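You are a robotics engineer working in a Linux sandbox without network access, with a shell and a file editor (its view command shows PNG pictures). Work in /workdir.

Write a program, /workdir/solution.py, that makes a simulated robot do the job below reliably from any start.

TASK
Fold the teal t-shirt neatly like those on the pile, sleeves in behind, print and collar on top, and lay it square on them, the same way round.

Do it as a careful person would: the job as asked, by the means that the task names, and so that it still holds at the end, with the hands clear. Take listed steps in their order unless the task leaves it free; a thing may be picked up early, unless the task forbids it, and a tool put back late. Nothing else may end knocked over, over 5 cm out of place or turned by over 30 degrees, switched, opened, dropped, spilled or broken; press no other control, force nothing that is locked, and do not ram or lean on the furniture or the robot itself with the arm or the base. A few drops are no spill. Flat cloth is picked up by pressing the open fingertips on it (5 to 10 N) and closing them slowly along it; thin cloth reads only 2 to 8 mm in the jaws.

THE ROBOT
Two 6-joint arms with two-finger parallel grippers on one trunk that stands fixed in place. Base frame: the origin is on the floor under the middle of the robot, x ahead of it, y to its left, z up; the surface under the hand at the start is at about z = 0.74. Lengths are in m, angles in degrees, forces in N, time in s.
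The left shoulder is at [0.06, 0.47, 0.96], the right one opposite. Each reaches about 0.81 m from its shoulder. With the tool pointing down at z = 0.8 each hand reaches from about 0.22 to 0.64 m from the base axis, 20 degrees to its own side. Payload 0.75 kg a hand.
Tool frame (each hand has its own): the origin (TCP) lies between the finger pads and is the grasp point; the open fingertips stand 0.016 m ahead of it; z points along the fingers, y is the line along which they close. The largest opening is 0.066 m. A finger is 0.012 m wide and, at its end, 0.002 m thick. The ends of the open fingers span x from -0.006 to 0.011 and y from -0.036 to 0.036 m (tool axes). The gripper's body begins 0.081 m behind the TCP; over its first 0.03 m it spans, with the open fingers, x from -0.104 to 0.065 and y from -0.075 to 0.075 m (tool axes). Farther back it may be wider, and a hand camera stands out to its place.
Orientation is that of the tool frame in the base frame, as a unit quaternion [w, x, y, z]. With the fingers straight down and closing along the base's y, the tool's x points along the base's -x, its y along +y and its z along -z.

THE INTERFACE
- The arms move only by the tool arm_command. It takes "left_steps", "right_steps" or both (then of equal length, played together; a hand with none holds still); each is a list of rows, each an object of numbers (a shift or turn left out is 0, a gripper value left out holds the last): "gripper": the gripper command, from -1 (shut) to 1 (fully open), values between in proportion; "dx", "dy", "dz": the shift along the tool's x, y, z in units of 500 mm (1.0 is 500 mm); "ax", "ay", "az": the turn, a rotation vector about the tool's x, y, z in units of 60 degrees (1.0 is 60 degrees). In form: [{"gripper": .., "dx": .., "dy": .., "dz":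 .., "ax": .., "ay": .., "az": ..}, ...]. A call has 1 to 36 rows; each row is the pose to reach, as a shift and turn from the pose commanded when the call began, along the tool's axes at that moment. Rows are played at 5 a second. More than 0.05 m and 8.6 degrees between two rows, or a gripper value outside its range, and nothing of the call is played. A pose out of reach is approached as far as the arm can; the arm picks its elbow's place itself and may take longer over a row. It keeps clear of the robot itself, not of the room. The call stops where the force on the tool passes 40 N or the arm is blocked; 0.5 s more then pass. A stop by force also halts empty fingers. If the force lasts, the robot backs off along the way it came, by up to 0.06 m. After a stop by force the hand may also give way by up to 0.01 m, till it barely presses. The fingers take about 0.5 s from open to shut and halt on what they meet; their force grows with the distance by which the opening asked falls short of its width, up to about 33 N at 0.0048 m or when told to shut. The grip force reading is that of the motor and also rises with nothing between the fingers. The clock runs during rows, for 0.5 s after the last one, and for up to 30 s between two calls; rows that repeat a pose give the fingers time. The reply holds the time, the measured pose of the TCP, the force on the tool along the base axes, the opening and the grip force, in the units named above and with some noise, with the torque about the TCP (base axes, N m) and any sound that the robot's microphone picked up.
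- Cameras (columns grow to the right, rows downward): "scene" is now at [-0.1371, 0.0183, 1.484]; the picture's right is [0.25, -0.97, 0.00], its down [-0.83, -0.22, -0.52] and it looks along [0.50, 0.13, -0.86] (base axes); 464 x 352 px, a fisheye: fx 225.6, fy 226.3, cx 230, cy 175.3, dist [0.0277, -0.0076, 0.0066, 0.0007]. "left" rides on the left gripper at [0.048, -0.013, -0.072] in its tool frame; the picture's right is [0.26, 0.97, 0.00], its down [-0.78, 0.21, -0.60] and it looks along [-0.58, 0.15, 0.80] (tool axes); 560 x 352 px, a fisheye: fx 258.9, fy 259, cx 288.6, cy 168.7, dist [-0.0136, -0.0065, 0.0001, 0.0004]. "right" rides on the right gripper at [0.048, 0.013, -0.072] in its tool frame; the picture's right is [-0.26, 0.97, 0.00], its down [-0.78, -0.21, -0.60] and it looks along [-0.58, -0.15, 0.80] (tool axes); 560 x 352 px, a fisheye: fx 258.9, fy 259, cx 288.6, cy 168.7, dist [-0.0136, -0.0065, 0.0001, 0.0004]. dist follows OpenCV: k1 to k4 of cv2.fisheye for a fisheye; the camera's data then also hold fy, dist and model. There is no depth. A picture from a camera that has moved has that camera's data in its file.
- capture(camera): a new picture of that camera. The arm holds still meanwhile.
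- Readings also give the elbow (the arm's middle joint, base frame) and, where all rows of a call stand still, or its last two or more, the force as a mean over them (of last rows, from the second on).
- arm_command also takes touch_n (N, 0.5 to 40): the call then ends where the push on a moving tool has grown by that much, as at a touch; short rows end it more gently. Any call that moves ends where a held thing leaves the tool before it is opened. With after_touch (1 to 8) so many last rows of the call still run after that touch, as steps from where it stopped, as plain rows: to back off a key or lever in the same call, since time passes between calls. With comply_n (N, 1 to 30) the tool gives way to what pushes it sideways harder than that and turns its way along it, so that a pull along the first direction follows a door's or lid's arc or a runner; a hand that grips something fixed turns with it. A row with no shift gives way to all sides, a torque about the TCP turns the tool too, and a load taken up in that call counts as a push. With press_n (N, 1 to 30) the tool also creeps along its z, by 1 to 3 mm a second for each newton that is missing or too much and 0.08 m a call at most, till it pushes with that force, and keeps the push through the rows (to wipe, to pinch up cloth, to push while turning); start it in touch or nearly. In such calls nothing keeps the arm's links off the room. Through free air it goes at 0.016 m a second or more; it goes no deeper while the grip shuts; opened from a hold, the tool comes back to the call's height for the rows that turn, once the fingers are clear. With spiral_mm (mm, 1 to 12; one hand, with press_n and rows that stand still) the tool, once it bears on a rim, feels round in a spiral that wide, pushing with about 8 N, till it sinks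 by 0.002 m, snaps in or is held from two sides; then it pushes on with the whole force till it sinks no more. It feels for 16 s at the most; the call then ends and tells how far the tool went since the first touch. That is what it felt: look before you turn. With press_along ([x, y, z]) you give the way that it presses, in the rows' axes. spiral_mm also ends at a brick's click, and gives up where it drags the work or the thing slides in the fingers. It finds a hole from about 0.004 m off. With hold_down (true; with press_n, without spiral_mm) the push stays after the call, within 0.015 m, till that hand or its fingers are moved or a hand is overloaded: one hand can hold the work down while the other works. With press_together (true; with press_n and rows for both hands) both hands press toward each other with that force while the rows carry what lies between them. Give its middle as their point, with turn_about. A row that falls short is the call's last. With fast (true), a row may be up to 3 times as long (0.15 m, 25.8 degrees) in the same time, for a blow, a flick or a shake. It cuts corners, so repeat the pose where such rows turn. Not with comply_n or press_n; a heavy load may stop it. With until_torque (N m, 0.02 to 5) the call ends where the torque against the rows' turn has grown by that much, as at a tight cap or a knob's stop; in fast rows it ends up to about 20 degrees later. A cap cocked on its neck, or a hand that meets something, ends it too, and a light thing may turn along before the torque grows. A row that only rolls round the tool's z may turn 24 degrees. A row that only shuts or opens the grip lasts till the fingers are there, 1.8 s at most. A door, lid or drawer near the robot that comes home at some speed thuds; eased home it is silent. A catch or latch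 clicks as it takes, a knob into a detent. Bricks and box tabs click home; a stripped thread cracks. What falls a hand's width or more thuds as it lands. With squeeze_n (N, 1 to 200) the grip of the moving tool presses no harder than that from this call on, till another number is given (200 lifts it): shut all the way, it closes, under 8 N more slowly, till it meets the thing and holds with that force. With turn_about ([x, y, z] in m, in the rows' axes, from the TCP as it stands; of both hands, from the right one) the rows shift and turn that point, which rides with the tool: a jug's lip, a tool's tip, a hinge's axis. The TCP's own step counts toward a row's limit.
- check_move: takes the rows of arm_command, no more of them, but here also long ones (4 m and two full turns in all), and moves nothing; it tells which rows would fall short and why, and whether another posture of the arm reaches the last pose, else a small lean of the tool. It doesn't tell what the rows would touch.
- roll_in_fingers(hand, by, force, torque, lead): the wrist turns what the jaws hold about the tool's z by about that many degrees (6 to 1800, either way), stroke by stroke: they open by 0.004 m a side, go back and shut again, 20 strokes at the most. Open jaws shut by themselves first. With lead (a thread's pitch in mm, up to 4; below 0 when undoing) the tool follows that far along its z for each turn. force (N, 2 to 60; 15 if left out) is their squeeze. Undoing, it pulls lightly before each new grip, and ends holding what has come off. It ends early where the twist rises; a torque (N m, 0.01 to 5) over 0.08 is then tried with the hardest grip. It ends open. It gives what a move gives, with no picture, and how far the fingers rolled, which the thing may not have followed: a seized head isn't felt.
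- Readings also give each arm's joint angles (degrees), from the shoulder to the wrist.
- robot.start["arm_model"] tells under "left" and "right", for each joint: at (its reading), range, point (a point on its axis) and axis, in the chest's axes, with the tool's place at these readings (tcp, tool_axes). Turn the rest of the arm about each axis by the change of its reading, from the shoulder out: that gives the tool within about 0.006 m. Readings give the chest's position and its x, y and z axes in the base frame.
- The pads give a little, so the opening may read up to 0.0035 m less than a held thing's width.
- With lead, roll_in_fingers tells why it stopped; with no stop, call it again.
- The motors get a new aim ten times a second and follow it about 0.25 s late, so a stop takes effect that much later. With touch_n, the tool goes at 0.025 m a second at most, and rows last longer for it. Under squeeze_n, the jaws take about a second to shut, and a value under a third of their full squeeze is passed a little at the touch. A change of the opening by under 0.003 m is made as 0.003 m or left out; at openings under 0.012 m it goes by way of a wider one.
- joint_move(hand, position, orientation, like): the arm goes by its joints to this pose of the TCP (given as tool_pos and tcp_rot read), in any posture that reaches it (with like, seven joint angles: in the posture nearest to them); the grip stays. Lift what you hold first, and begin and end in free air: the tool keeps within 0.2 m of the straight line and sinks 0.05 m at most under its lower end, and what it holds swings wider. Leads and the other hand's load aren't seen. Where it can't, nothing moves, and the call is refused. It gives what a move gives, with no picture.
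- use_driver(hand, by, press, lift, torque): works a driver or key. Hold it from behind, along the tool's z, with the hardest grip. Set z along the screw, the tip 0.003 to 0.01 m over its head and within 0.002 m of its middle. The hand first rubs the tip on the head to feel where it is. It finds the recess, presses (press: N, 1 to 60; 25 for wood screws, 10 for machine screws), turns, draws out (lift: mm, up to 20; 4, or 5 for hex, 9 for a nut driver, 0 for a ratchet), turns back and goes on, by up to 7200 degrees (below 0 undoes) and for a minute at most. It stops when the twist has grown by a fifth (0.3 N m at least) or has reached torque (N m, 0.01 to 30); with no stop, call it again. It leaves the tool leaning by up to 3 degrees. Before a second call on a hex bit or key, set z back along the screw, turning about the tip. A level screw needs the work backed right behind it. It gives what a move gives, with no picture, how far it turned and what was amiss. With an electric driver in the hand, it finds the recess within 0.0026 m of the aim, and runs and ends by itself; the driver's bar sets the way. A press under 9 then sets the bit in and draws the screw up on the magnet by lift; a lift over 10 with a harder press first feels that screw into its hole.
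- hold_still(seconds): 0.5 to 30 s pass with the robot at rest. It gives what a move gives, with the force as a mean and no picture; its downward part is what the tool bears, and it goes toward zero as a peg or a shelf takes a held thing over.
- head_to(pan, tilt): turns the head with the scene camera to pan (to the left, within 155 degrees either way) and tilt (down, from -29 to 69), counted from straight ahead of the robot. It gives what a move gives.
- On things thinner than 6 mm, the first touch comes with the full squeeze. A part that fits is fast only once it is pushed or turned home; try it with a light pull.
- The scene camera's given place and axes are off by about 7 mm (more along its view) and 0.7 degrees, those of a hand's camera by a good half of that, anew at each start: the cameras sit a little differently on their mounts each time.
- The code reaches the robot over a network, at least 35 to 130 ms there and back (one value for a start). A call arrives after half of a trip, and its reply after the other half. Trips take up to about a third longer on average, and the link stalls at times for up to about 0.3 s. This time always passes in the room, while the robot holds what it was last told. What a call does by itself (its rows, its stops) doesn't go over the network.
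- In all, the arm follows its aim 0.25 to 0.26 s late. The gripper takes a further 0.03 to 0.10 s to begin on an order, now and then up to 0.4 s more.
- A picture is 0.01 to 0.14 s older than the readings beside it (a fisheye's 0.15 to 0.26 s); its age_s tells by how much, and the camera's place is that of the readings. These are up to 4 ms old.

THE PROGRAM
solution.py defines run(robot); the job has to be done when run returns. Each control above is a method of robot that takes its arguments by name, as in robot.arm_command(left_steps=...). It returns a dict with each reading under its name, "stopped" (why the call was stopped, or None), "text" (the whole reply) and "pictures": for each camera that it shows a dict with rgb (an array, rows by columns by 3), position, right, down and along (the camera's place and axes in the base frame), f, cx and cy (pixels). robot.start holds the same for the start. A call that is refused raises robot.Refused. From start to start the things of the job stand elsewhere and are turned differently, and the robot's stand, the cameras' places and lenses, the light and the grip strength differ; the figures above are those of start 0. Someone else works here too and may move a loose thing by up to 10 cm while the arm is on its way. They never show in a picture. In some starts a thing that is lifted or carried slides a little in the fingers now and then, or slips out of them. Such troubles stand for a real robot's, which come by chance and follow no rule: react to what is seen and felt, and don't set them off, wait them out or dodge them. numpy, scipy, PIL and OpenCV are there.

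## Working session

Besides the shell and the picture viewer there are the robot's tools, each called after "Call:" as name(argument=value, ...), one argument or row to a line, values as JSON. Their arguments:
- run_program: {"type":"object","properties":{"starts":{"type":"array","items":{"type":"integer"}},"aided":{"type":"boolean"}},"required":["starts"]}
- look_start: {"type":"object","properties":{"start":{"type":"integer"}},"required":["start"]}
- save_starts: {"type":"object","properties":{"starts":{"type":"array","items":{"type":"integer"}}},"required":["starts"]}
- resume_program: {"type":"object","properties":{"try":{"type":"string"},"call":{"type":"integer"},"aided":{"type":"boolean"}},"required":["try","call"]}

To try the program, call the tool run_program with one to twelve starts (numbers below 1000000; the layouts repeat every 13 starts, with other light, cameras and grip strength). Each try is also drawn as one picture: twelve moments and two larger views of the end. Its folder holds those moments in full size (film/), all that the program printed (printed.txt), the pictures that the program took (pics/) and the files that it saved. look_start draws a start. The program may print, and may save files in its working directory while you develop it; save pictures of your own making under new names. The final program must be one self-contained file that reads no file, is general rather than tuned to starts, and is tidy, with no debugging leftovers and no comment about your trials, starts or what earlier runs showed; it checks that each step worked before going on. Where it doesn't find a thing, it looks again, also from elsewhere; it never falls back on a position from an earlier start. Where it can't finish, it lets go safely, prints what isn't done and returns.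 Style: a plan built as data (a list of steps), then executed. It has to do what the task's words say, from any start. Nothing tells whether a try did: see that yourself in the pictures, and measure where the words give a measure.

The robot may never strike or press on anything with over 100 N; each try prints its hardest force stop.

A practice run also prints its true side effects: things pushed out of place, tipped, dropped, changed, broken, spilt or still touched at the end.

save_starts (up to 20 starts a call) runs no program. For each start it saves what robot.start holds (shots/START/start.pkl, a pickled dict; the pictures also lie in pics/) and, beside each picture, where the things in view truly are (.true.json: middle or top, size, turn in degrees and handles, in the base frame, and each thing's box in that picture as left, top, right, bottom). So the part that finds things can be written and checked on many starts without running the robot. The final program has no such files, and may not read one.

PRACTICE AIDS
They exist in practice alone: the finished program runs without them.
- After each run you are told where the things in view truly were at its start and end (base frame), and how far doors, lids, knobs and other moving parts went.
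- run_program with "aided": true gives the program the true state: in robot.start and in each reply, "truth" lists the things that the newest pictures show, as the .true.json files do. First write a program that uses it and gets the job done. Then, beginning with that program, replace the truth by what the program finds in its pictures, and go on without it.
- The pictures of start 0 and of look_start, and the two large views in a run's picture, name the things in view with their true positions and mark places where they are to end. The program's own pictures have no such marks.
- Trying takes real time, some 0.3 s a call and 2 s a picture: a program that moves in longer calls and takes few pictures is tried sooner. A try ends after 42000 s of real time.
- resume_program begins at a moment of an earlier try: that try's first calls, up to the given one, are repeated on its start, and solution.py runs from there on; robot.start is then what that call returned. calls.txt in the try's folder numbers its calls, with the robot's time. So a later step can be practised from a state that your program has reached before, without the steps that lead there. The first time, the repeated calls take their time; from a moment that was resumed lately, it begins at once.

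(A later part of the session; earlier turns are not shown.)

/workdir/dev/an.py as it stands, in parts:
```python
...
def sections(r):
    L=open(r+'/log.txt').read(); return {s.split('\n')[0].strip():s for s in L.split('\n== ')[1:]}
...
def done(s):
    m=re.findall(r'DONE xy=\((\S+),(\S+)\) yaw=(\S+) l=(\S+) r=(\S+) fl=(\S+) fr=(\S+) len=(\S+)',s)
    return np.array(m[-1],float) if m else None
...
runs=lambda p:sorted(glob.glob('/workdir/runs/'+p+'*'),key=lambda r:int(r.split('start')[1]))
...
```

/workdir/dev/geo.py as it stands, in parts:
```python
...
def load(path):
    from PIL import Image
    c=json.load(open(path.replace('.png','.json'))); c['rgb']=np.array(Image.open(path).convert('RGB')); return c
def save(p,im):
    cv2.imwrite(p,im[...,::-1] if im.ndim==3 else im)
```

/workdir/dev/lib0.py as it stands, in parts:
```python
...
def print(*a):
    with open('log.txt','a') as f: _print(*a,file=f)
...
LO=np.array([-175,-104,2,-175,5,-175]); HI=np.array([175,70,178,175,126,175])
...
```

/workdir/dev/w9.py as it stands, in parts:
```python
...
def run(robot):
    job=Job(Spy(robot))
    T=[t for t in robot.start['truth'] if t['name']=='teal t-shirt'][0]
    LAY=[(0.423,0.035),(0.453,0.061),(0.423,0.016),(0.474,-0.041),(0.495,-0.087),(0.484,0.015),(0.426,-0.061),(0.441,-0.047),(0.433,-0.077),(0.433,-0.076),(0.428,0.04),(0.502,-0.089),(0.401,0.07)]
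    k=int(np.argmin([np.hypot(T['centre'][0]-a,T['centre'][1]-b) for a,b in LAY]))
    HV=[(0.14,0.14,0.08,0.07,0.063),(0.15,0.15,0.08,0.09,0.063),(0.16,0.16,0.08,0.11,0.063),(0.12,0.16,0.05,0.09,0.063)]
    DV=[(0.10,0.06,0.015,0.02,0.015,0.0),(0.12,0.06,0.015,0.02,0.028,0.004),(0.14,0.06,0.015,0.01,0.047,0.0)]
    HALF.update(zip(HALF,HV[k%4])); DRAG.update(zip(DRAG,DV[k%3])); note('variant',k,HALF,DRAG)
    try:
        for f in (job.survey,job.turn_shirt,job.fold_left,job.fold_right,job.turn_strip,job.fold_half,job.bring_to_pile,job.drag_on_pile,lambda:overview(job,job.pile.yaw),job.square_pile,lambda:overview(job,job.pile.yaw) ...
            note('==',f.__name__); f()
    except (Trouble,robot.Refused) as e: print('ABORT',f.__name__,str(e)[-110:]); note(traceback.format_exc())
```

Call:
run_program(
  starts=[65,66,67,68,69,70,71,72,73,75,76,77],
  aided=true,
)

```text
start 65: the program ran to its end; ended at 136 s after 91 calls; force stops 0; side effects: none; picture: runs/014_start65/film.png
truly, at the start (base frame, m): teal t-shirt middle [0.423, 0.035, 0.742], its own corners (two of the hem, then the upper outer ends) [[0.192, 0.142, 0.742], [0.252, -0.153, 0.742], [0.567, -0.171, 0.743], [0.476, 0.28, 0.743]], the middle of its top edge [0.599, 0.07, 0.742], 100% lying open; folded teal t-shirt middle [0.344, -0.401, 0.791], turned -78.0 degrees; folded teal t-shirt middle [0.343, -0.392, 0.77], turned -76.0 degrees; folded teal t-shirt middle [0.34, -0.399, 0.75], turned -79.0 degrees
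truly, at the end (base frame, m): teal t-shirt middle [0.367, -0.388, 0.814], its own corners (two of the hem, then the upper outer ends) [[0.458, -0.382, 0.779], [0.367, -0.502, 0.773], [0.4, -0.445, 0.813], [0.374, -0.41, 0.82]], the middle of its top edge [0.382, -0.365, 0.83], 31% lying open; folded teal t-shirt middle [0.336, -0.411, 0.791], turned -81.0 degrees; folded teal t-shirt middle [0.343, -0.392, 0.77], turned -77.0 degrees; folded teal t-shirt middle [0.34, -0.399, 0.75], turned -79.0 degrees
The shirt lies folded on the pile.

start 66: the program ran to its end; ended at 127 s after 75 calls; force stops 0; side effects: none; picture: runs/014_start66/film.png
truly, at the start (base frame, m): teal t-shirt middle [0.453, 0.061, 0.742], its own corners (two of the hem, then the upper outer ends) [[0.244, 0.206, 0.742], [0.252, -0.095, 0.742], [0.56, -0.166, 0.743], [0.547, 0.294, 0.743]], the middle of its top edge [0.633, 0.066, 0.742], 100% lying open; folded teal t-shirt middle [0.348, -0.386, 0.791], turned -84.0 degrees; folded teal t-shirt middle [0.348, -0.378, 0.77], turned -83.0 degrees; folded teal t-shirt middle [0.344, -0.385, 0.75], turned -86.0 degrees
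truly, at the end (base frame, m): teal t-shirt middle [0.33, -0.404, 0.816], its own corners (two of the hem, then the upper outer ends) [[0.412, -0.378, 0.808], [0.384, -0.418, 0.815], [0.359, -0.416, 0.809], [0.364, -0.446, 0.818]], the middle of its top edge [0.417, -0.411, 0.806], 26% lying open; folded teal t-shirt middle [0.348, -0.386, 0.791], turned -84.0 degrees; folded teal t-shirt middle [0.348, -0.378, 0.77], turned -83.0 degrees; folded teal t-shirt middle [0.344, -0.385, 0.75], turned -86.0 degrees
The shirt lies folded on the pile.

start 67: the program ran to its end; ended at 125 s after 72 calls; force stops 0; side effects: none; picture: runs/014_start67/film.png
truly, at the start (base frame, m): teal t-shirt middle [0.423, 0.016, 0.742], its own corners (two of the hem, then the upper outer ends) [[0.241, 0.195, 0.742], [0.198, -0.103, 0.742], [0.49, -0.226, 0.743], [0.555, 0.23, 0.743]], the middle of its top edge [0.601, -0.009, 0.742], 100% lying open; folded teal t-shirt middle [0.357, -0.362, 0.791], turned -79.0 degrees; folded teal t-shirt middle [0.357, -0.353, 0.77], turned -77.0 degrees; folded teal t-shirt middle [0.353, -0.361, 0.75], turned -80.0 degrees
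truly, at the end (base frame, m): teal t-shirt middle [0.34, -0.368, 0.814], its own corners (two of the hem, then the upper outer ends) [[0.441, -0.327, 0.809], [0.421, -0.364, 0.815], [0.384, -0.408, 0.809], [0.352, -0.392, 0.825]], the middle of its top edge [0.416, -0.365, 0.821], 28% lying open; folded teal t-shirt middle [0.357, -0.362, 0.791], turned -79.0 degrees; folded teal t-shirt middle [0.357, -0.353, 0.77], turned -77.0 degrees; folded teal t-shirt middle [0.353, -0.361, 0.75], turned -80.0 degrees
The shirt lies folded on the pile.

start 68: the program ran to its end; ended at 150 s after 85 calls; force stops 0; side effects: none; picture: runs/014_start68/film.png
truly, at the start (base frame, m): teal t-shirt middle [0.474, -0.041, 0.742], its own corners (two of the hem, then the upper outer ends) [[0.274, 0.117, 0.742], [0.263, -0.184, 0.742], [0.566, -0.275, 0.743], [0.583, 0.185, 0.743]], the middle of its top edge [0.654, -0.048, 0.742], 100% lying open; folded teal t-shirt middle [0.453, -0.484, 0.791], turned -112.0 degrees; folded teal t-shirt middle [0.453, -0.48, 0.77], turned -111.0 degrees; folded teal t-shirt middle [0.445, -0.484, 0.75], turned -114.0 degrees
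truly, at the end (base frame, m): teal t-shirt middle [0.514, -0.446, 0.784], its own corners (two of the hem, then the upper outer ends) [[0.62, -0.438, 0.754], [0.56, -0.539, 0.742], [0.335, -0.556, 0.805], [0.558, -0.486, 0.768]], the middle of its top edge [0.474, -0.44, 0.815], 36% lying open; folded teal t-shirt middle [0.435, -0.502, 0.791], turned -103.0 degrees; folded teal t-shirt middle [0.433, -0.496, 0.77], turned -104.0 degrees; folded teal t-shirt middle [0.417, -0.494, 0.75], turned -111.0 degrees
Could not lay it on the pile: something has been moved. Trying again.
The shirt lies folded on the pile.

start 69: the program ran to its end; ended at 129 s after 73 calls; force stops 0; side effects: none; picture: runs/014_start69/film.png
truly, at the start (base frame, m): teal t-shirt middle [0.495, -0.087, 0.742], its own corners (two of the hem, then the upper outer ends) [[0.26, 0.01, 0.742], [0.332, -0.282, 0.742], [0.648, -0.286, 0.743], [0.538, 0.161, 0.743]], the middle of its top edge [0.67, -0.044, 0.742], 100% lying open; folded teal t-shirt middle [0.367, -0.467, 0.791], turned -102.0 degrees; folded teal t-shirt middle [0.367, -0.462, 0.77], turned -101.0 degrees; folded teal t-shirt middle [0.36, -0.467, 0.75], turned -104.0 degrees
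truly, at the end (base frame, m): teal t-shirt middle [0.35, -0.473, 0.817], its own corners (two of the hem, then the upper outer ends) [[0.442, -0.46, 0.815], [0.395, -0.557, 0.802], [0.389, -0.528, 0.819], [0.373, -0.517, 0.829]], the middle of its top edge [0.319, -0.483, 0.827], 25% lying open; folded teal t-shirt middle [0.367, -0.467, 0.791], turned -102.0 degrees; folded teal t-shirt middle [0.367, -0.462, 0.77], turned -101.0 degrees; folded teal t-shirt middle [0.36, -0.467, 0.75], turned -104.0 degrees
The shirt lies folded on the pile.

start 70: the program ran to its end; ended at 124 s after 75 calls; force stops 0; side effects: none; picture: runs/014_start70/film.png
truly, at the start (base frame, m): teal t-shirt middle [0.484, 0.015, 0.742], its own corners (two of the hem, then the upper outer ends) [[0.344, 0.227, 0.742], [0.24, -0.056, 0.743], [0.5, -0.236, 0.743], [0.658, 0.197, 0.743]], the middle of its top edge [0.654, -0.047, 0.742], 100% lying open; folded teal t-shirt middle [0.38, -0.409, 0.791], turned -60.0 degrees; folded teal t-shirt middle [0.376, -0.408, 0.77], turned -59.0 degrees; folded teal t-shirt middle [0.375, -0.414, 0.75], turned -61.0 degrees
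truly, at the end (base frame, m): teal t-shirt middle [0.373, -0.407, 0.813], its own corners (two of the hem, then the upper outer ends) [[0.433, -0.344, 0.807], [0.453, -0.378, 0.81], [0.413, -0.403, 0.808], [0.423, -0.428, 0.82]], the middle of its top edge [0.457, -0.383, 0.814], 30% lying open; folded teal t-shirt middle [0.38, -0.409, 0.791], turned -60.0 degrees; folded teal t-shirt middle [0.376, -0.408, 0.77], turned -59.0 degrees; folded teal t-shirt middle [0.375, -0.414, 0.75], turned -61.0 degrees
The shirt lies folded on the pile.

start 71: the program ran to its end; ended at 129 s after 74 calls; force stops 0; side effects: none; picture: runs/014_start71/film.png
truly, at the start (base frame, m): teal t-shirt middle [0.426, -0.061, 0.742], its own corners (two of the hem, then the upper outer ends) [[0.225, 0.095, 0.742], [0.216, -0.206, 0.742], [0.52, -0.294, 0.743], [0.534, 0.166, 0.743]], the middle of its top edge [0.606, -0.067, 0.742], 100% lying open; folded teal t-shirt middle [0.365, -0.437, 0.791], turned -110.0 degrees; folded teal t-shirt middle [0.365, -0.433, 0.77], turned -109.0 degrees; folded teal t-shirt middle [0.357, -0.437, 0.75], turned -111.0 degrees
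truly, at the end (base frame, m): teal t-shirt middle [0.348, -0.447, 0.816], its own corners (two of the hem, then the upper outer ends) [[0.421, -0.457, 0.807], [0.372, -0.539, 0.802], [0.372, -0.476, 0.807], [0.354, -0.502, 0.823]], the middle of its top edge [0.428, -0.497, 0.804], 27% lying open; folded teal t-shirt middle [0.365, -0.437, 0.791], turned -110.0 degrees; folded teal t-shirt middle [0.365, -0.433, 0.77], turned -109.0 degrees; folded teal t-shirt middle [0.357, -0.437, 0.75], turned -111.0 degrees
The shirt lies folded on the pile.

start 72: the program ran to its end; ended at 127 s after 76 calls; force stops 0; side effects: none; picture: runs/014_start72/film.png
truly, at the start (base frame, m): teal t-shirt middle [0.441, -0.047, 0.742], its own corners (two of the hem, then the upper outer ends) [[0.215, 0.069, 0.742], [0.262, -0.228, 0.742], [0.577, -0.259, 0.743], [0.504, 0.196, 0.743]], the middle of its top edge [0.619, -0.019, 0.742], 100% lying open; folded teal t-shirt middle [0.346, -0.446, 0.791], turned -72.0 degrees; folded teal t-shirt middle [0.344, -0.437, 0.77], turned -71.0 degrees; folded teal t-shirt middle [0.341, -0.445, 0.75], turned -73.0 degrees
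truly, at the end (base frame, m): teal t-shirt middle [0.355, -0.439, 0.813], its own corners (two of the hem, then the upper outer ends) [[0.404, -0.336, 0.806], [0.46, -0.475, 0.798], [0.39, -0.449, 0.805], [0.401, -0.483, 0.819]], the middle of its top edge [0.441, -0.466, 0.813], 33% lying open; folded teal t-shirt middle [0.346, -0.446, 0.791], turned -72.0 degrees; folded teal t-shirt middle [0.344, -0.437, 0.77], turned -71.0 degrees; folded teal t-shirt middle [0.341, -0.445, 0.75], turned -73.0 degrees
The shirt lies folded on the pile.

start 73: the program ran to its end; ended at 128 s after 74 calls; force stops 0; side effects: none; picture: runs/014_start73/film.png
truly, at the start (base frame, m): teal t-shirt middle [0.433, -0.077, 0.742], its own corners (two of the hem, then the upper outer ends) [[0.211, 0.048, 0.742], [0.247, -0.251, 0.742], [0.561, -0.293, 0.743], [0.505, 0.164, 0.743]], the middle of its top edge [0.612, -0.055, 0.742], 100% lying open; folded teal t-shirt middle [0.363, -0.419, 0.791], turned -71.0 degrees; folded teal t-shirt middle [0.361, -0.41, 0.77], turned -70.0 degrees; folded teal t-shirt middle [0.358, -0.418, 0.75], turned -72.0 degrees
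truly, at the end (base frame, m): teal t-shirt middle [0.352, -0.432, 0.818], its own corners (two of the hem, then the upper outer ends) [[0.407, -0.381, 0.808], [0.411, -0.425, 0.812], [0.425, -0.447, 0.812], [0.402, -0.468, 0.83]], the middle of its top edge [0.336, -0.44, 0.824], 23% lying open; folded teal t-shirt middle [0.363, -0.419, 0.791], turned -71.0 degrees; folded teal t-shirt middle [0.361, -0.41, 0.77], turned -70.0 degrees; folded teal t-shirt middle [0.358, -0.418, 0.75], turned -72.0 degrees
The shirt lies folded on the pile.

start 75: the program ran to its end; ended at 129 s after 72 calls; force stops 0; side effects: none; picture: runs/014_start75/film.png
truly, at the start (base frame, m): teal t-shirt middle [0.428, 0.04, 0.742], its own corners (two of the hem, then the upper outer ends) [[0.189, 0.127, 0.742], [0.275, -0.162, 0.742], [0.591, -0.152, 0.743], [0.46, 0.29, 0.743]], the middle of its top edge [0.601, 0.091, 0.742], 100% lying open; folded teal t-shirt middle [0.351, -0.337, 0.791], turned -114.0 degrees; folded teal t-shirt middle [0.35, -0.334, 0.77], turned -113.0 degrees; folded teal t-shirt middle [0.342, -0.337, 0.75], turned -116.0 degrees
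truly, at the end (base frame, m): teal t-shirt middle [0.332, -0.348, 0.817], its own corners (two of the hem, then the upper outer ends) [[0.419, -0.356, 0.808], [0.389, -0.38, 0.82], [0.362, -0.417, 0.813], [0.343, -0.399, 0.829]], the middle of its top edge [0.299, -0.348, 0.824], 25% lying open; folded teal t-shirt middle [0.351, -0.337, 0.791], turned -114.0 degrees; folded teal t-shirt middle [0.35, -0.334, 0.77], turned -113.0 degrees; folded teal t-shirt middle [0.342, -0.337, 0.75], turned -116.0 degrees
The shirt lies folded on the pile.

start 76: the program ran to its end; ended at 138 s after 76 calls; force stops 0; side effects: none; picture: runs/014_start76/film.png
truly, at the start (base frame, m): teal t-shirt middle [0.502, -0.089, 0.742], its own corners (two of the hem, then the upper outer ends) [[0.292, 0.056, 0.742], [0.301, -0.245, 0.742], [0.609, -0.316, 0.743], [0.596, 0.144, 0.743]], the middle of its top edge [0.682, -0.084, 0.742], 100% lying open; folded teal t-shirt middle [0.517, -0.494, 0.791], turned -90.0 degrees; folded teal t-shirt middle [0.518, -0.49, 0.77], turned -89.0 degrees; folded teal t-shirt middle [0.513, -0.496, 0.75], turned -92.0 degrees
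truly, at the end (base frame, m): teal t-shirt middle [0.488, -0.503, 0.813], its own corners (two of the hem, then the upper outer ends) [[0.577, -0.469, 0.808], [0.567, -0.546, 0.813], [0.497, -0.505, 0.806], [0.525, -0.542, 0.814]], the middle of its top edge [0.578, -0.53, 0.814], 30% lying open; folded teal t-shirt middle [0.516, -0.494, 0.791], turned -90.0 degrees; folded teal t-shirt middle [0.518, -0.49, 0.77], turned -89.0 degrees; folded teal t-shirt middle [0.513, -0.496, 0.75], turned -92.0 degrees
The shirt lies folded on the pile.

start 77: the program ran to its end; ended at 135 s after 74 calls; force stops 0; side effects: none; picture: runs/014_start77/film.png
truly, at the start (base frame, m): teal t-shirt middle [0.401, 0.07, 0.742], its own corners (two of the hem, then the upper outer ends) [[0.198, 0.224, 0.742], [0.194, -0.077, 0.742], [0.498, -0.162, 0.743], [0.505, 0.298, 0.743]], the middle of its top edge [0.581, 0.067, 0.742], 100% lying open; folded teal t-shirt middle [0.337, -0.327, 0.791], turned -72.0 degrees; folded teal t-shirt middle [0.335, -0.318, 0.77], turned -71.0 degrees; folded teal t-shirt middle [0.332, -0.326, 0.75], turned -73.0 degrees
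truly, at the end (base frame, m): teal t-shirt middle [0.337, -0.342, 0.815], its own corners (two of the hem, then the upper outer ends) [[0.416, -0.319, 0.812], [0.405, -0.359, 0.81], [0.387, -0.358, 0.811], [0.377, -0.364, 0.825]], the middle of its top edge [0.421, -0.324, 0.813], 27% lying open; folded teal t-shirt middle [0.336, -0.33, 0.791], turned -72.0 degrees; folded teal t-shirt middle [0.335, -0.321, 0.77], turned -71.0 degrees; folded teal t-shirt middle [0.332, -0.326, 0.75], turned -73.0 degrees
The shirt lies folded on the pile.
```

```bash
cd /workdir/dev; RES=0.0009 H=0.15 python3 fin.py 014 4 right:1; python3 an.py 014; for r in ../runs/014_start*; do echo $r $(grep DONE $r/log.txt | tail -1 | sed 's/.*cor//'); done
```

```text
65 expe err [ 17 -12] turn err [-2  3] true [443   8] 90.5 flip [528  13] 90.2 [75 19] strip [ 99 -91] 54 turn_s [444  -5] 179.3 [ 101 -109] fold_h [524  -2] 1.0 [111 163] bring_ [ 503 -153] 5.4 [120 154]
66 expe err [13  9] turn err [1 6] true [463   5] 89.3 flip [520  16] 89.3 [85  6] strip [ 86 -14] 34 turn_s [449   1] 179.5 [81 -2] fold_h [528   2] 2.2 [ 82 160] bring_ [ 548 -160] 9.2 [ 84 156]
67 expe err [11  8] turn err [-4 -3] true [472  16] 93.7 flip [521  10] 91.1 [74 44] strip [82 66] 44 turn_s [447  -2] 182.0 [78 31] fold_h [523  -5] -4.1 [ 82 174] bring_ [ 525 -116] 15.0 [ 82 178]
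68 expe err [-1 16] turn err [5 1] true [474  21] 89.9 flip [537  22] 88.0 [67 12] strip [93  5] 36 turn_s [454   8] 175.4 [ 81 -26] fold_h [532 -18] 0.6 [111 147] bring_ [ 717 -365] -25.5 [113 139]
69 expe err [0 6] turn err [-2 -3] true [463  20] 92.2 flip [512  15] 95.0 [85 37] strip [89 53] 29 turn_s [450  -1] 179.4 [82 29] fold_h [525   3] -1.2 [ 81 145] bring_ [ 642 -302] -11.7 [ 80 175]
70 expe err [-2  8] turn err [2 0] true [466  26] 93.5 flip [525  23] 93.5 [72 73] strip [85 -6] 43 turn_s [443   2] 179.5 [81  7] fold_h [504   0] 3.8 [ 84 174] bring_ [ 480 -110] 33.1 [ 86 154]
71 expe err [-7 -8] turn err [-3  2] true [450  30] 90.0 flip [524  32] 92.8 [83 42] strip [85 10] 39 turn_s [448   5] 178.2 [ 81 -29] fold_h [534   1] 2.8 [ 83 149] bring_ [ 646 -318] -20.5 [ 83 151]
72 expe err [10 -2] turn err [6 7] true [450   8] 90.5 flip [536  16] 87.1 [ 73 -18] strip [ 84 -46] 41 turn_s [453  -5] 179.0 [ 80 -36] fold_h [558 -13] -14.7 [ 90 152] bring_ [ 488 -186] 31.0 [ 89 143]
73 expe err [ 2 13] turn err [-3 -1] true [475  21] 93.2 flip [517  20] 92.1 [ 92 -12] strip [85 40] 31 turn_s [448   1] 180.0 [79 17] fold_h [541   5] -2.2 [ 79 158] bring_ [ 498 -144] 23.1 [ 80 140]
75 expe err [ 1 15] turn err [-6  0] true [480  14] 88.2 flip [512  18] 91.8 [84 10] strip [79 36] 38 turn_s [448   0] 177.1 [82 27] fold_h [542  -5] -3.6 [ 81 168] bring_ [ 629 -245] -25.6 [ 80 159]
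76 expe err [20  3] turn err [ 4 -3] true [463   5] 93.2 flip [514   0] 90.3 [81 38] strip [87  0] 38 turn_s [442  -5] 180.2 [ 84 -18] fold_h [530  -8] -4.3 [ 88 159] bring_ [ 741 -298] 5.9 [ 91 160]
77 expe err [11  0] turn err [2 5] true [456   8] 93.8 flip [519   6] 95.7 [88 -4] strip [90 42] 42 turn_s [451  -4] 182.5 [85 41] fold_h [530  -7] 0.3 [ 86 157] bring_ [498 -67] 14.0 [ 86 158]
../runs/014_start65 [-0.011 0.0142] [0.0174 0.0834] -137
../runs/014_start66 [-0.0088 -0.0041] [ 0.0001 -0.0157] -13
../runs/014_start67 [-0.0095 -0.0135] [-0.0255 -0.0013] -9
../runs/014_start68 [ 0.0021 -0.0132] [0.055 0.0515] 155
../runs/014_start69 [ 0.0018 -0.0077] [-0.0394 -0.0004] 75
../runs/014_start70 [ 0.0021 -0.0094] [-0.0024 0.0054] -16
../runs/014_start71 [0.0107 0.0064] [ 0.0044 -0.0162] -22
../runs/014_start72 [-0.0067 0.0062] [ 0.0271 -0.0102] -31
../runs/014_start73 [ 0.0006 -0.0138] [-0.0254 -0.0054] -104
../runs/014_start75 [-0.0007 -0.0169] [-0.0482 -0.0291] 82
../runs/014_start76 [-0.018 -0.0065] [-0.0166 -0.008 ] -8
../runs/014_start77 [-0.0067 0.005 ] [-0.0092 0.0041] -1
```

View /workdir/dev/t.png

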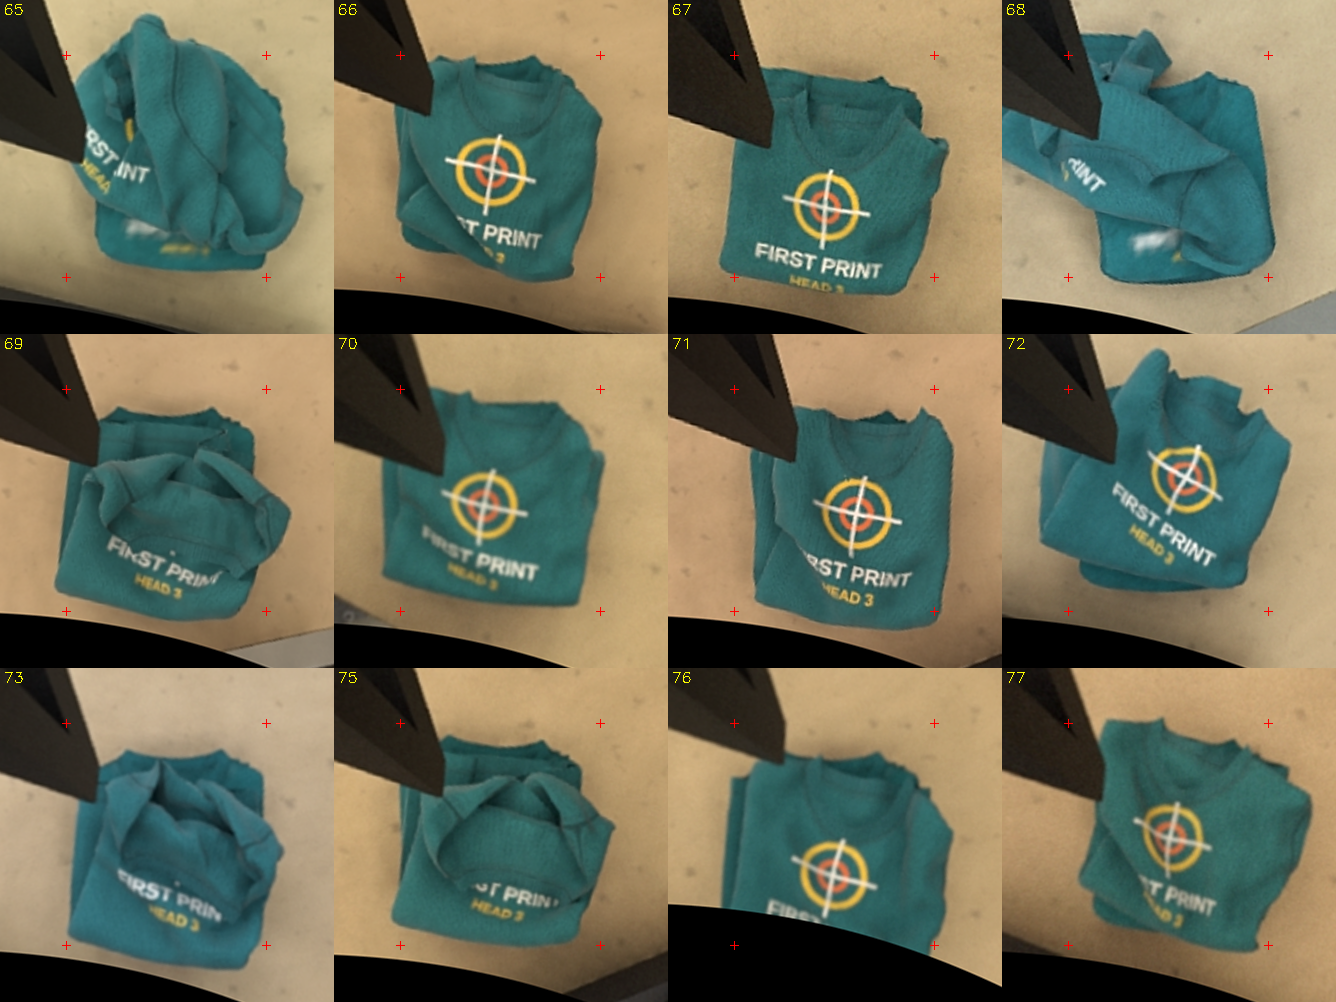

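```bash
cd /workdir/dev; grep -h '^variant' ../runs/014_start*/log.txt | python3 -c "
import sys
for l in sys.stdin:
    k=l.split()[1]; d=eval(l[l.index('{'):]); print(k,[d[x] for x in ('cuff_u','cuff_shift','side_rise','side_iron','half_grip','half_end','half_rise','half_iron','drag_height')])"; H=0.16 RES=0.0015 python3 pk.py 014 8 fold_half:hover:turn_strip fold_half:held:fold_half fold_half:look:fold_half bring_to_pile:look:bring_to_pile
```

```text
0 [0.019, 0.002, 0.004, 0.03, 0.055, 0.085, 0.014, 0.0, 0.15]
1 [0.003, 0.002, 0.016, 0.03, 0.055, 0.085, 0.014, 0.0, 0.17]
2 [0.019, 0.017, 0.03, 0.04, 0.04, 0.075, 0.014, 0.0, 0.15]
3 [0.019, 0.002, 0.045, 0.0, 0.04, 0.075, 0.014, 0.0, 0.17]
4 [0.003, 0.002, 0.004, 0.03, 0.055, 0.085, 0.014, 0.0, 0.15]
5 [0.019, 0.017, 0.016, 0.03, 0.055, 0.085, 0.014, 0.0, 0.17]
6 [0.019, 0.002, 0.03, 0.04, 0.04, 0.075, 0.035, 0.015, 0.15]
7 [0.003, 0.002, 0.045, 0.0, 0.04, 0.075, 0.035, 0.015, 0.17]
8 [0.019, 0.017, 0.004, 0.03, 0.055, 0.085, 0.035, 0.015, 0.15]
10 [0.003, 0.002, 0.03, 0.04, 0.04, 0.075, 0.035, 0.015, 0.15]
11 [0.019, 0.017, 0.045, 0.0, 0.04, 0.075, 0.035, 0.015, 0.17]
12 [0.019, 0.002, 0.004, 0.03, 0.055, 0.085, 0.014, 0.0, 0.15]
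```

View /workdir/dev/t.png

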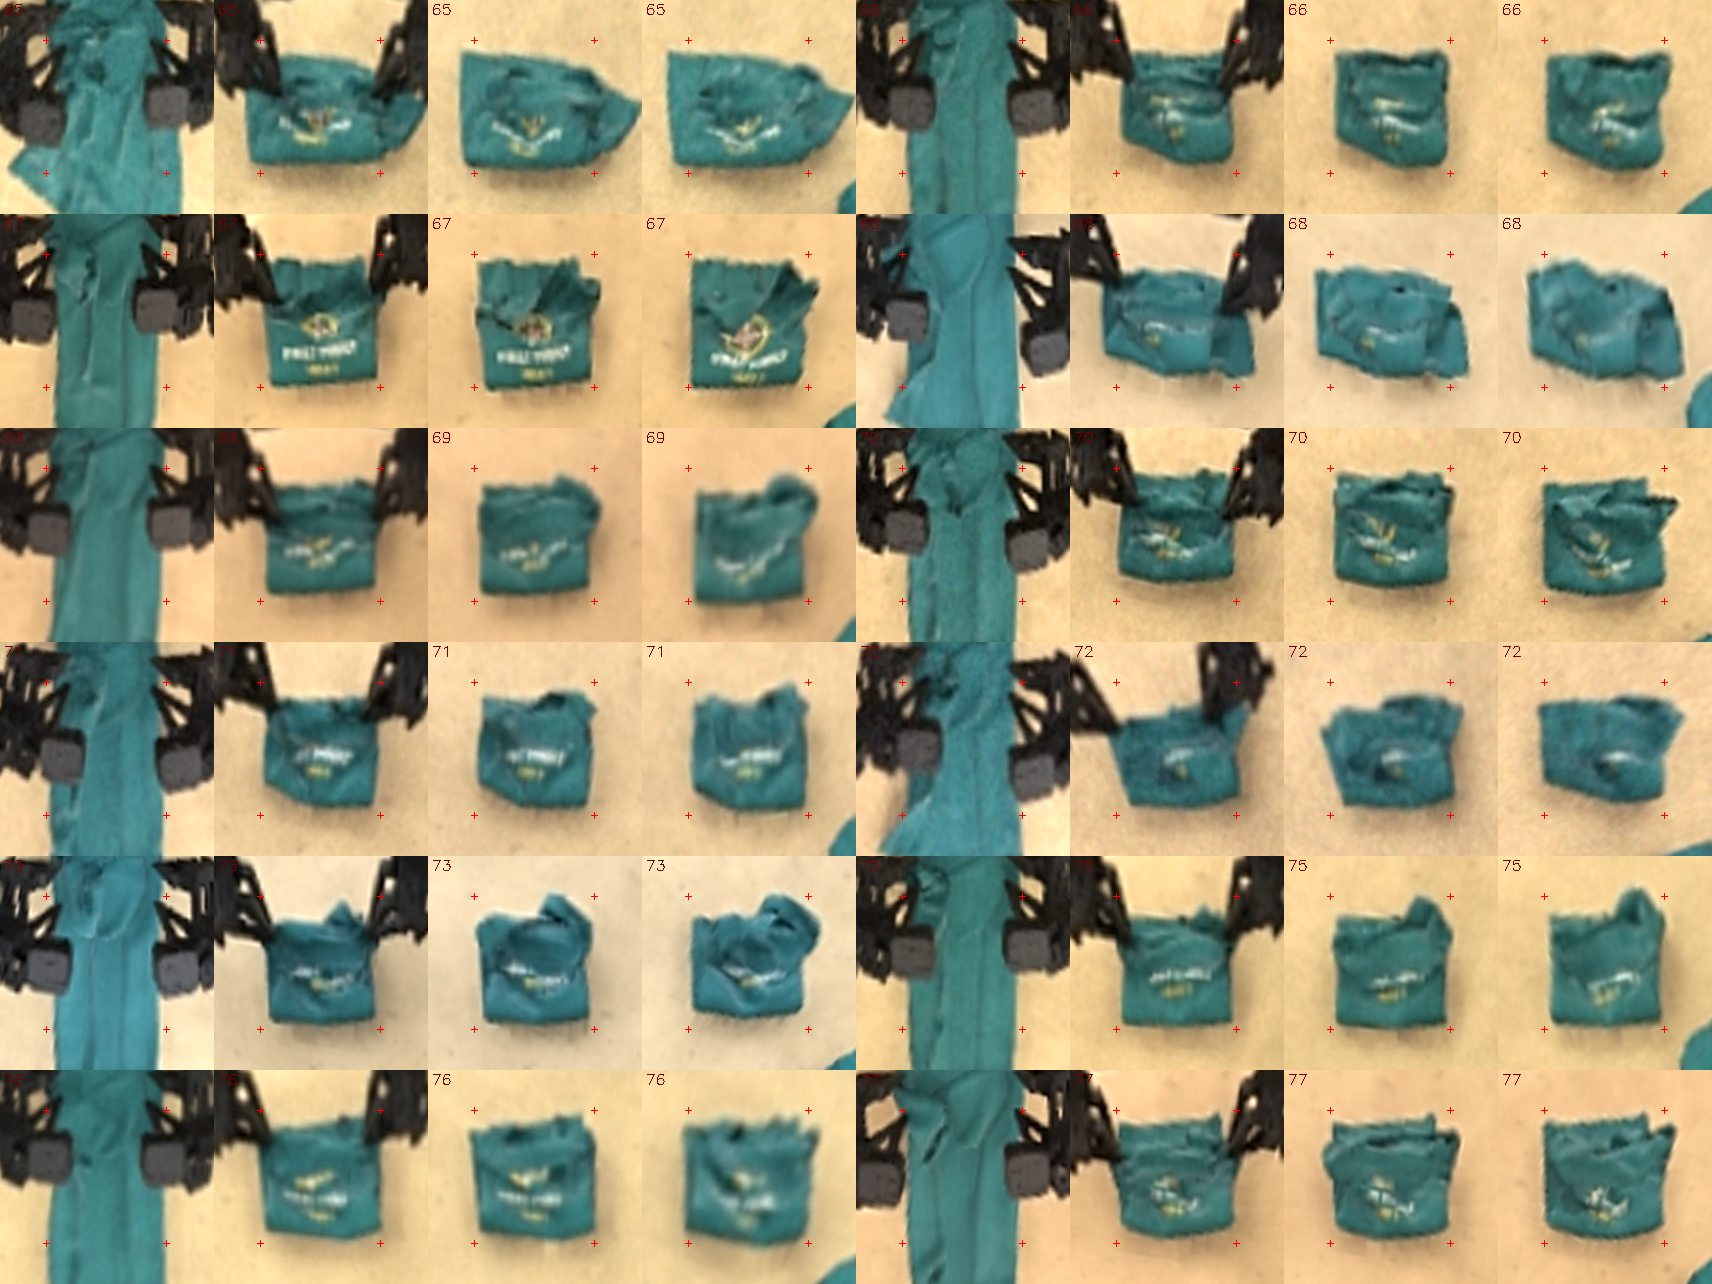

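```bash
cd /workdir/dev; cat v13.py; grep -h '^variant' ../runs/013_start*/log.txt | head -1; cat > cu.py <<'E'
import sys,glob,os,re
from geo import *
from an import runs,sections,done
# cu.py RUN cols idx refstep : left-camera close-ups (idx-th), rectified about the shirt of refstep
ims=[]; cols=int(sys.argv[2]); res=float(os.environ.get('RES',0.001)); hu,hv=map(float,os.environ.get('H','0.14,0.14').split(',')); z=float(os.environ.get('Z',0.757))
for r in [r for p in sys.argv[1].split(',') for r in runs(p)]:
    if os.environ.get('S') and r.split('start')[1] not in os.environ['S'].split(','): continue
    fs=sorted(glob.glob(r+'/pics/*_left.png')); d=done(sections(r).get(sys.argv[4],''))
    if d is None or len(fs)<=int(sys.argv[3]): continue
    im=load(fs[int(sys.argv[3])])['rgb']; im=np.clip(im*(220/np.percentile(im,97)),0,255).astype(np.uint8)
    x0,x1,y0,y1=map(int,os.environ.get('C','100,460,0,300').split(',')); im=np.ascontiguousarray(im[y0:y1,x0:x1])
    cv2.putText(im,r.split('start')[1],(3,14),0,0.5,(255,255,0)); ims.append(im)
while len(ims)%cols: ims.append(ims[0]*0)
save('/workdir/dev/t.png',np.vstack([np.hstack(ims[i:i+cols]) for i in range(0,len(ims),cols)]))
E
C=0,560,0,352 S=52,53,61,63,65,66,67,69,73 python3 cu.py 013,014 3 2 fold_half
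```

```text
def variant(k):
    PAR.update([dict(),dict(cuff_u=0.01,cuff_v=0.02,cuff_more=0.055),dict(cuff_u=0.008,cuff_v=0.014,cuff_open=0.034,cuff_more=0.05)][k%3])
    PAR.update([dict(),dict(side_open=0.025),dict(side_open=0.025,side_iron=0.055),dict(side_iron=0.055)][k%4])
    PAR.update([dict(),dict(half_u=0.357,half_end=0.058)][k//2%2])
    PAR.update([dict(),dict(half_open=0.025,half_iron=0.03)][k//6%2])
MOVED_AREA=1
variant 0 {'flip_collar': 0.095, 'flip_hem': 0.086, 'flip_lean': 24, 'cuff_u': 0.019, 'cuff_v': 0.033, 'cuff_open': 0.04, 'cuff_more': 0.064, 'hem_in': 0.012, 'hem_more': 0.031, 'side_open': 0.05, 'side_iron': 0.03, 'half_u': 0.345, 'half_end': 0.07, 'half_open': 0.05, 'half_iron': 0.0, 'drag_height': 0.135, 'overshoot': -0.012}
```

View /workdir/dev/t.png

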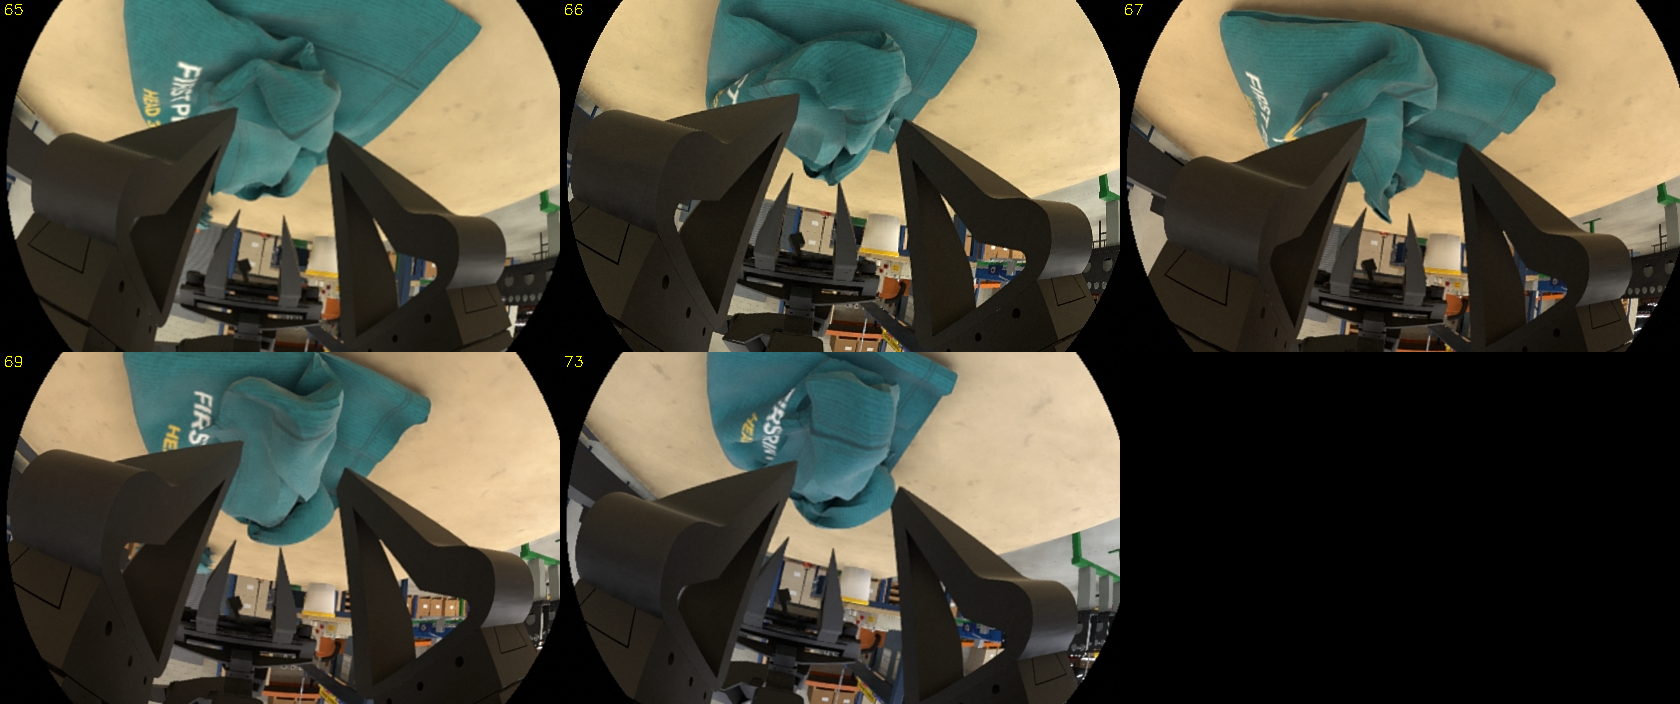

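```bash
cd /workdir/dev; XR=0.27,0.66 YR=-0.24,0.26 python3 st.py 014 6 0.0018 flip_over:look fold_side:held fold_side:look
```

```text
(no output)
```

View /workdir/dev/t.png

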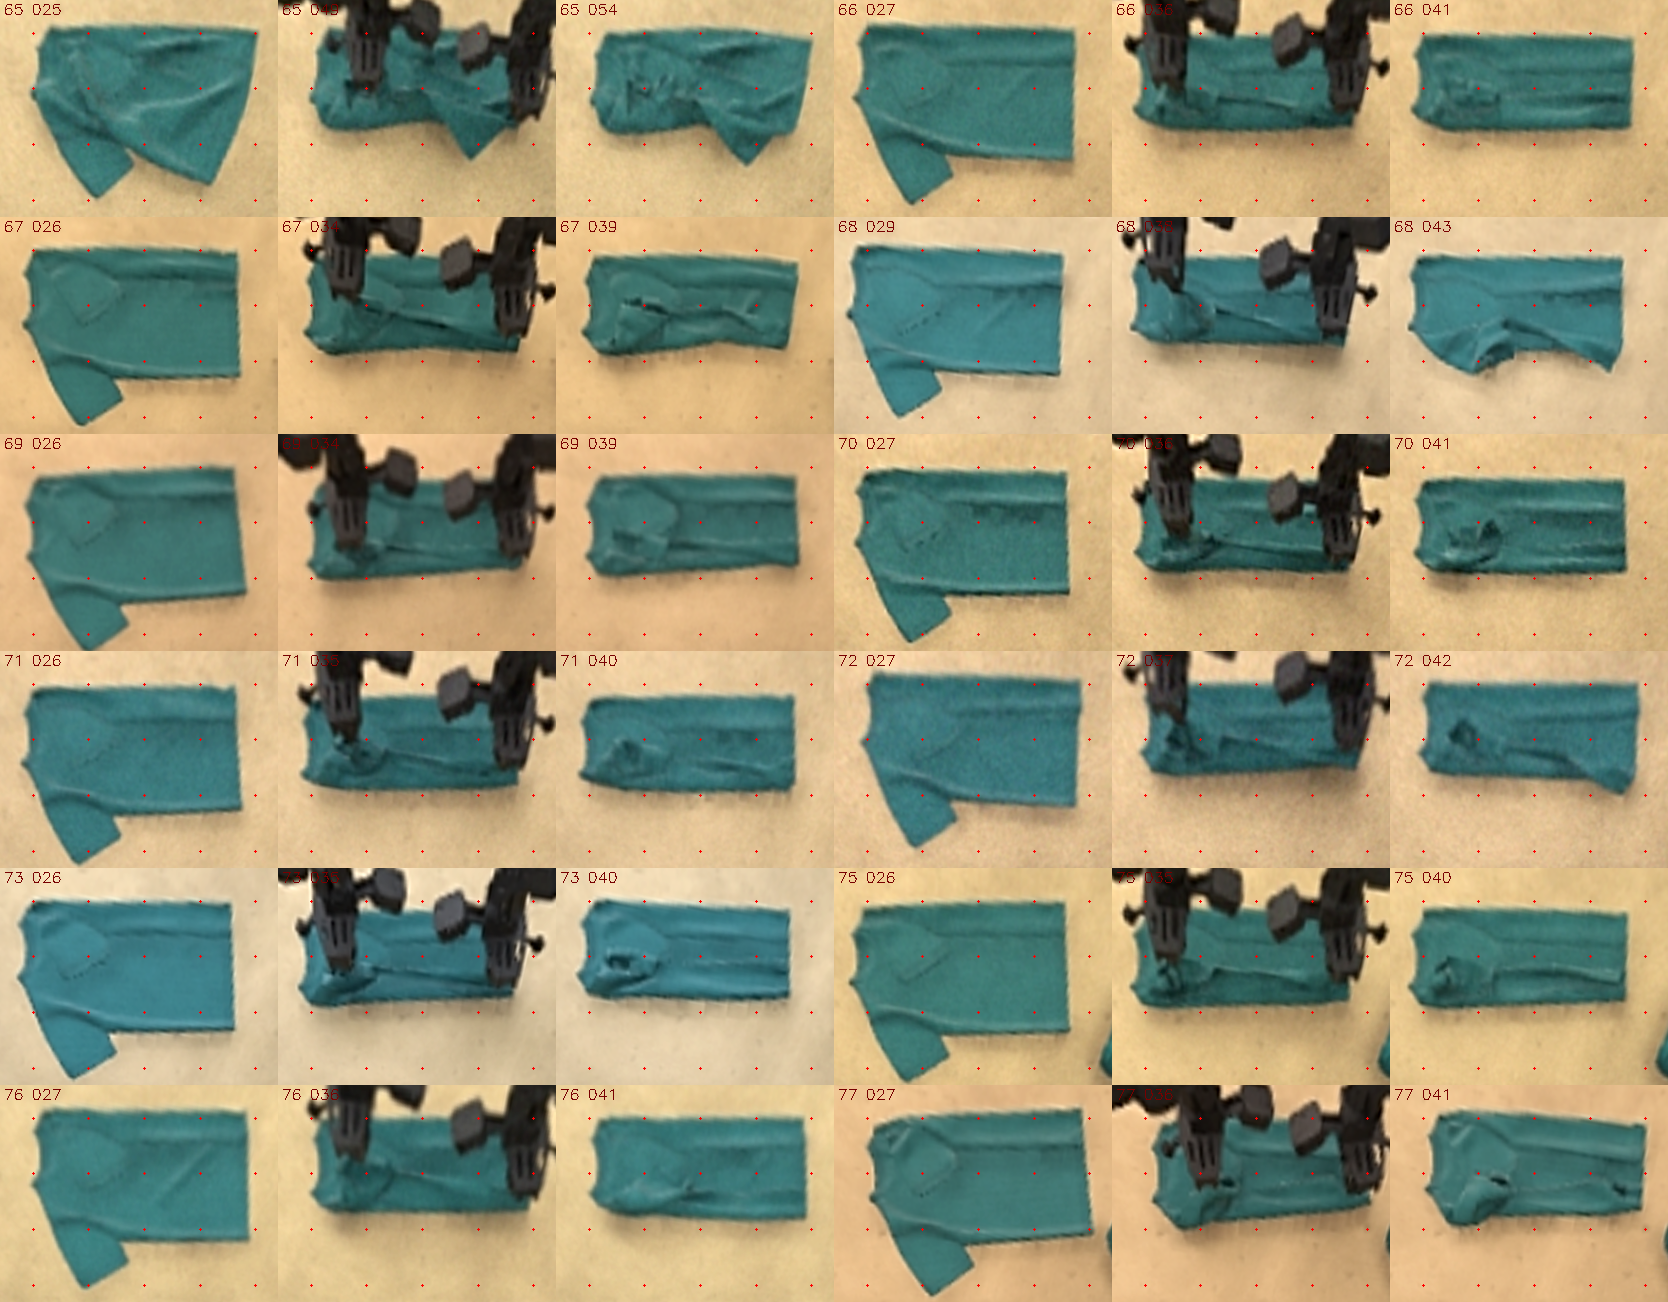

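```bash
cd /workdir/dev; sed -n '/== flip_over/,/== fold_side/p' ../runs/014_start65/log.txt | grep -v '^TOP\|^PIC' | cut -c1-230; echo; for r in ../runs/014_start*; do sed -n '/== flip_over/,/== fold_side/p' $r/log.txt | grep -B1 -m1 'aim=\[0.59' | sed 's/.*Fz=\(\S*\) w=\(\S*\) r.*Fz=\(\S*\) w=\(\S*\)/\2 \4/' | tr '\n' '|'; echo; done; python3 -c "
exec(open('lib0.py').read()); print(LO,HI)"; grep -n "start65" -r /dev/null; sed -n 20,26p ../runs/014_start65/calls.txt | cut -c1-300
```

```text
== flip_over
 t=23.4 l aim=[0.347 0.152] h=0.018 err=[ 5 -3  6] Fz=3.0 w=0.0357 r aim=[ 0.354 -0.148] h=0.018 err=[6 3 6] Fz=3.7 w=0.0367
TRUTH [[0.3, -0.187, 0.742], [0.598, -0.18, 0.742], [0.669, 0.127, 0.742], [0.21, 0.112, 0.742]] [0.437, 0.199, 0.742] top 0.749
change 0.0
 t=24.8 l aim=[0.342 0.155] h=-0.004 err=[ 7 -4  9] Fz=8.3 w=0.036 r aim=[ 0.348 -0.151] h=-0.004 err=[7 4 6] Fz=3.9 w=0.0339
 t=25.7 l aim=[0.342 0.155] h=-0.005 err=[ 7 -4 10] Fz=8.2 w=0.0357 r aim=[ 0.348 -0.151] h=-0.008 err=[7 5 8] Fz=9.6 w=0.0357
 t=26.7 l aim=[0.342 0.155] h=-0.005 err=[ 6 -4  9] Fz=9.9 w=0.0028 r aim=[ 0.348 -0.151] h=-0.008 err=[8 5 8] Fz=6.7 w=0.0018
 t=33.9 l aim=[0.59  0.154] h=0.008 err=[-2 -5  2] Fz=3.7 w=0.0028 r aim=[ 0.59 -0.15] h=0.003 err=[-5  3  0] Fz=3.7 w=0.0018
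TRUTH [[0.534, -0.174, 0.745], [0.361, -0.126, 0.742], [0.3, 0.107, 0.744], [0.473, 0.11, 0.775]] [0.513, 0.204, 0.748] top 0.775
 t=35.9 l aim=[0.59  0.154] h=0.068 err=[ -5  -2 -17] Fz=-5.4 w=0.05 r aim=[ 0.59 -0.15] h=0.063 err=[ -7   1 -20] Fz=-5.4 w=0.0497
 t=38.0 l aim=[0.36 0.31] h=0.150 err=[ 4  2 -2] Fz=-1.7 w=0.0403 r aim=[ 0.4  -0.25] h=0.170 err=[ 3  2 -4] Fz=-1.8 w=0.0395
TRUTH [[0.534, -0.173, 0.744], [0.361, -0.127, 0.742], [0.3, 0.107, 0.743], [0.465, 0.105, 0.768]] [0.507, 0.209, 0.742] top 0.772
fit xy=(0.528,0.013) yaw=90.2 l=0.300 r=0.075 fl=0.000 fr=0.019 len=0.385 [0.9512 0.0047]
DONE xy=(0.528,0.013) yaw=90.2 l=0.300 r=0.075 fl=0.000 fr=0.019 len=0.385 | pile xy=(0.335,-0.417) yaw=11.2 l=0.085 r=0.085 fl=0.000 fr=0.000 len=0.180 cor [-0.011   0.0142]
== fold_side

0.0028 0.0018|0.0028 0.0018|
0.0044 0.0044|0.004 0.004|
0.0028 0.0031|0.0028 0.0031|
0.0059 0.0045|0.0031 0.0045|
0.0027 0.003|0.0027 0.003|
0.0031 0.0031|0.0031 0.0031|
0.0026 0.0038|0.0026 0.0038|
0.0036 0.0074|0.0034 0.0029|
0.0032 0.0031|0.0031 0.0031|
0.0029 0.0034|0.0027 0.0034|
0.0027 0.0029|0.0027 0.0029|
0.0035 0.0032|0.0032 0.0032|
20 35.9 s arm_command
21 38.0 s arm_command
22 38.1 s capture
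23 40.5 s arm_command
24 40.6 s capture
25 41.8 s arm_command
26 42.6 s arm_command
```

```bash
cd /workdir/dev; S=65,66 XR=0.22,0.70 YR=-0.27,0.29 python3 st.py 014 4 0.0014 turn_shirt:look flip_over:hover flip_over:held flip_over:look
```

```text
(no output)
```

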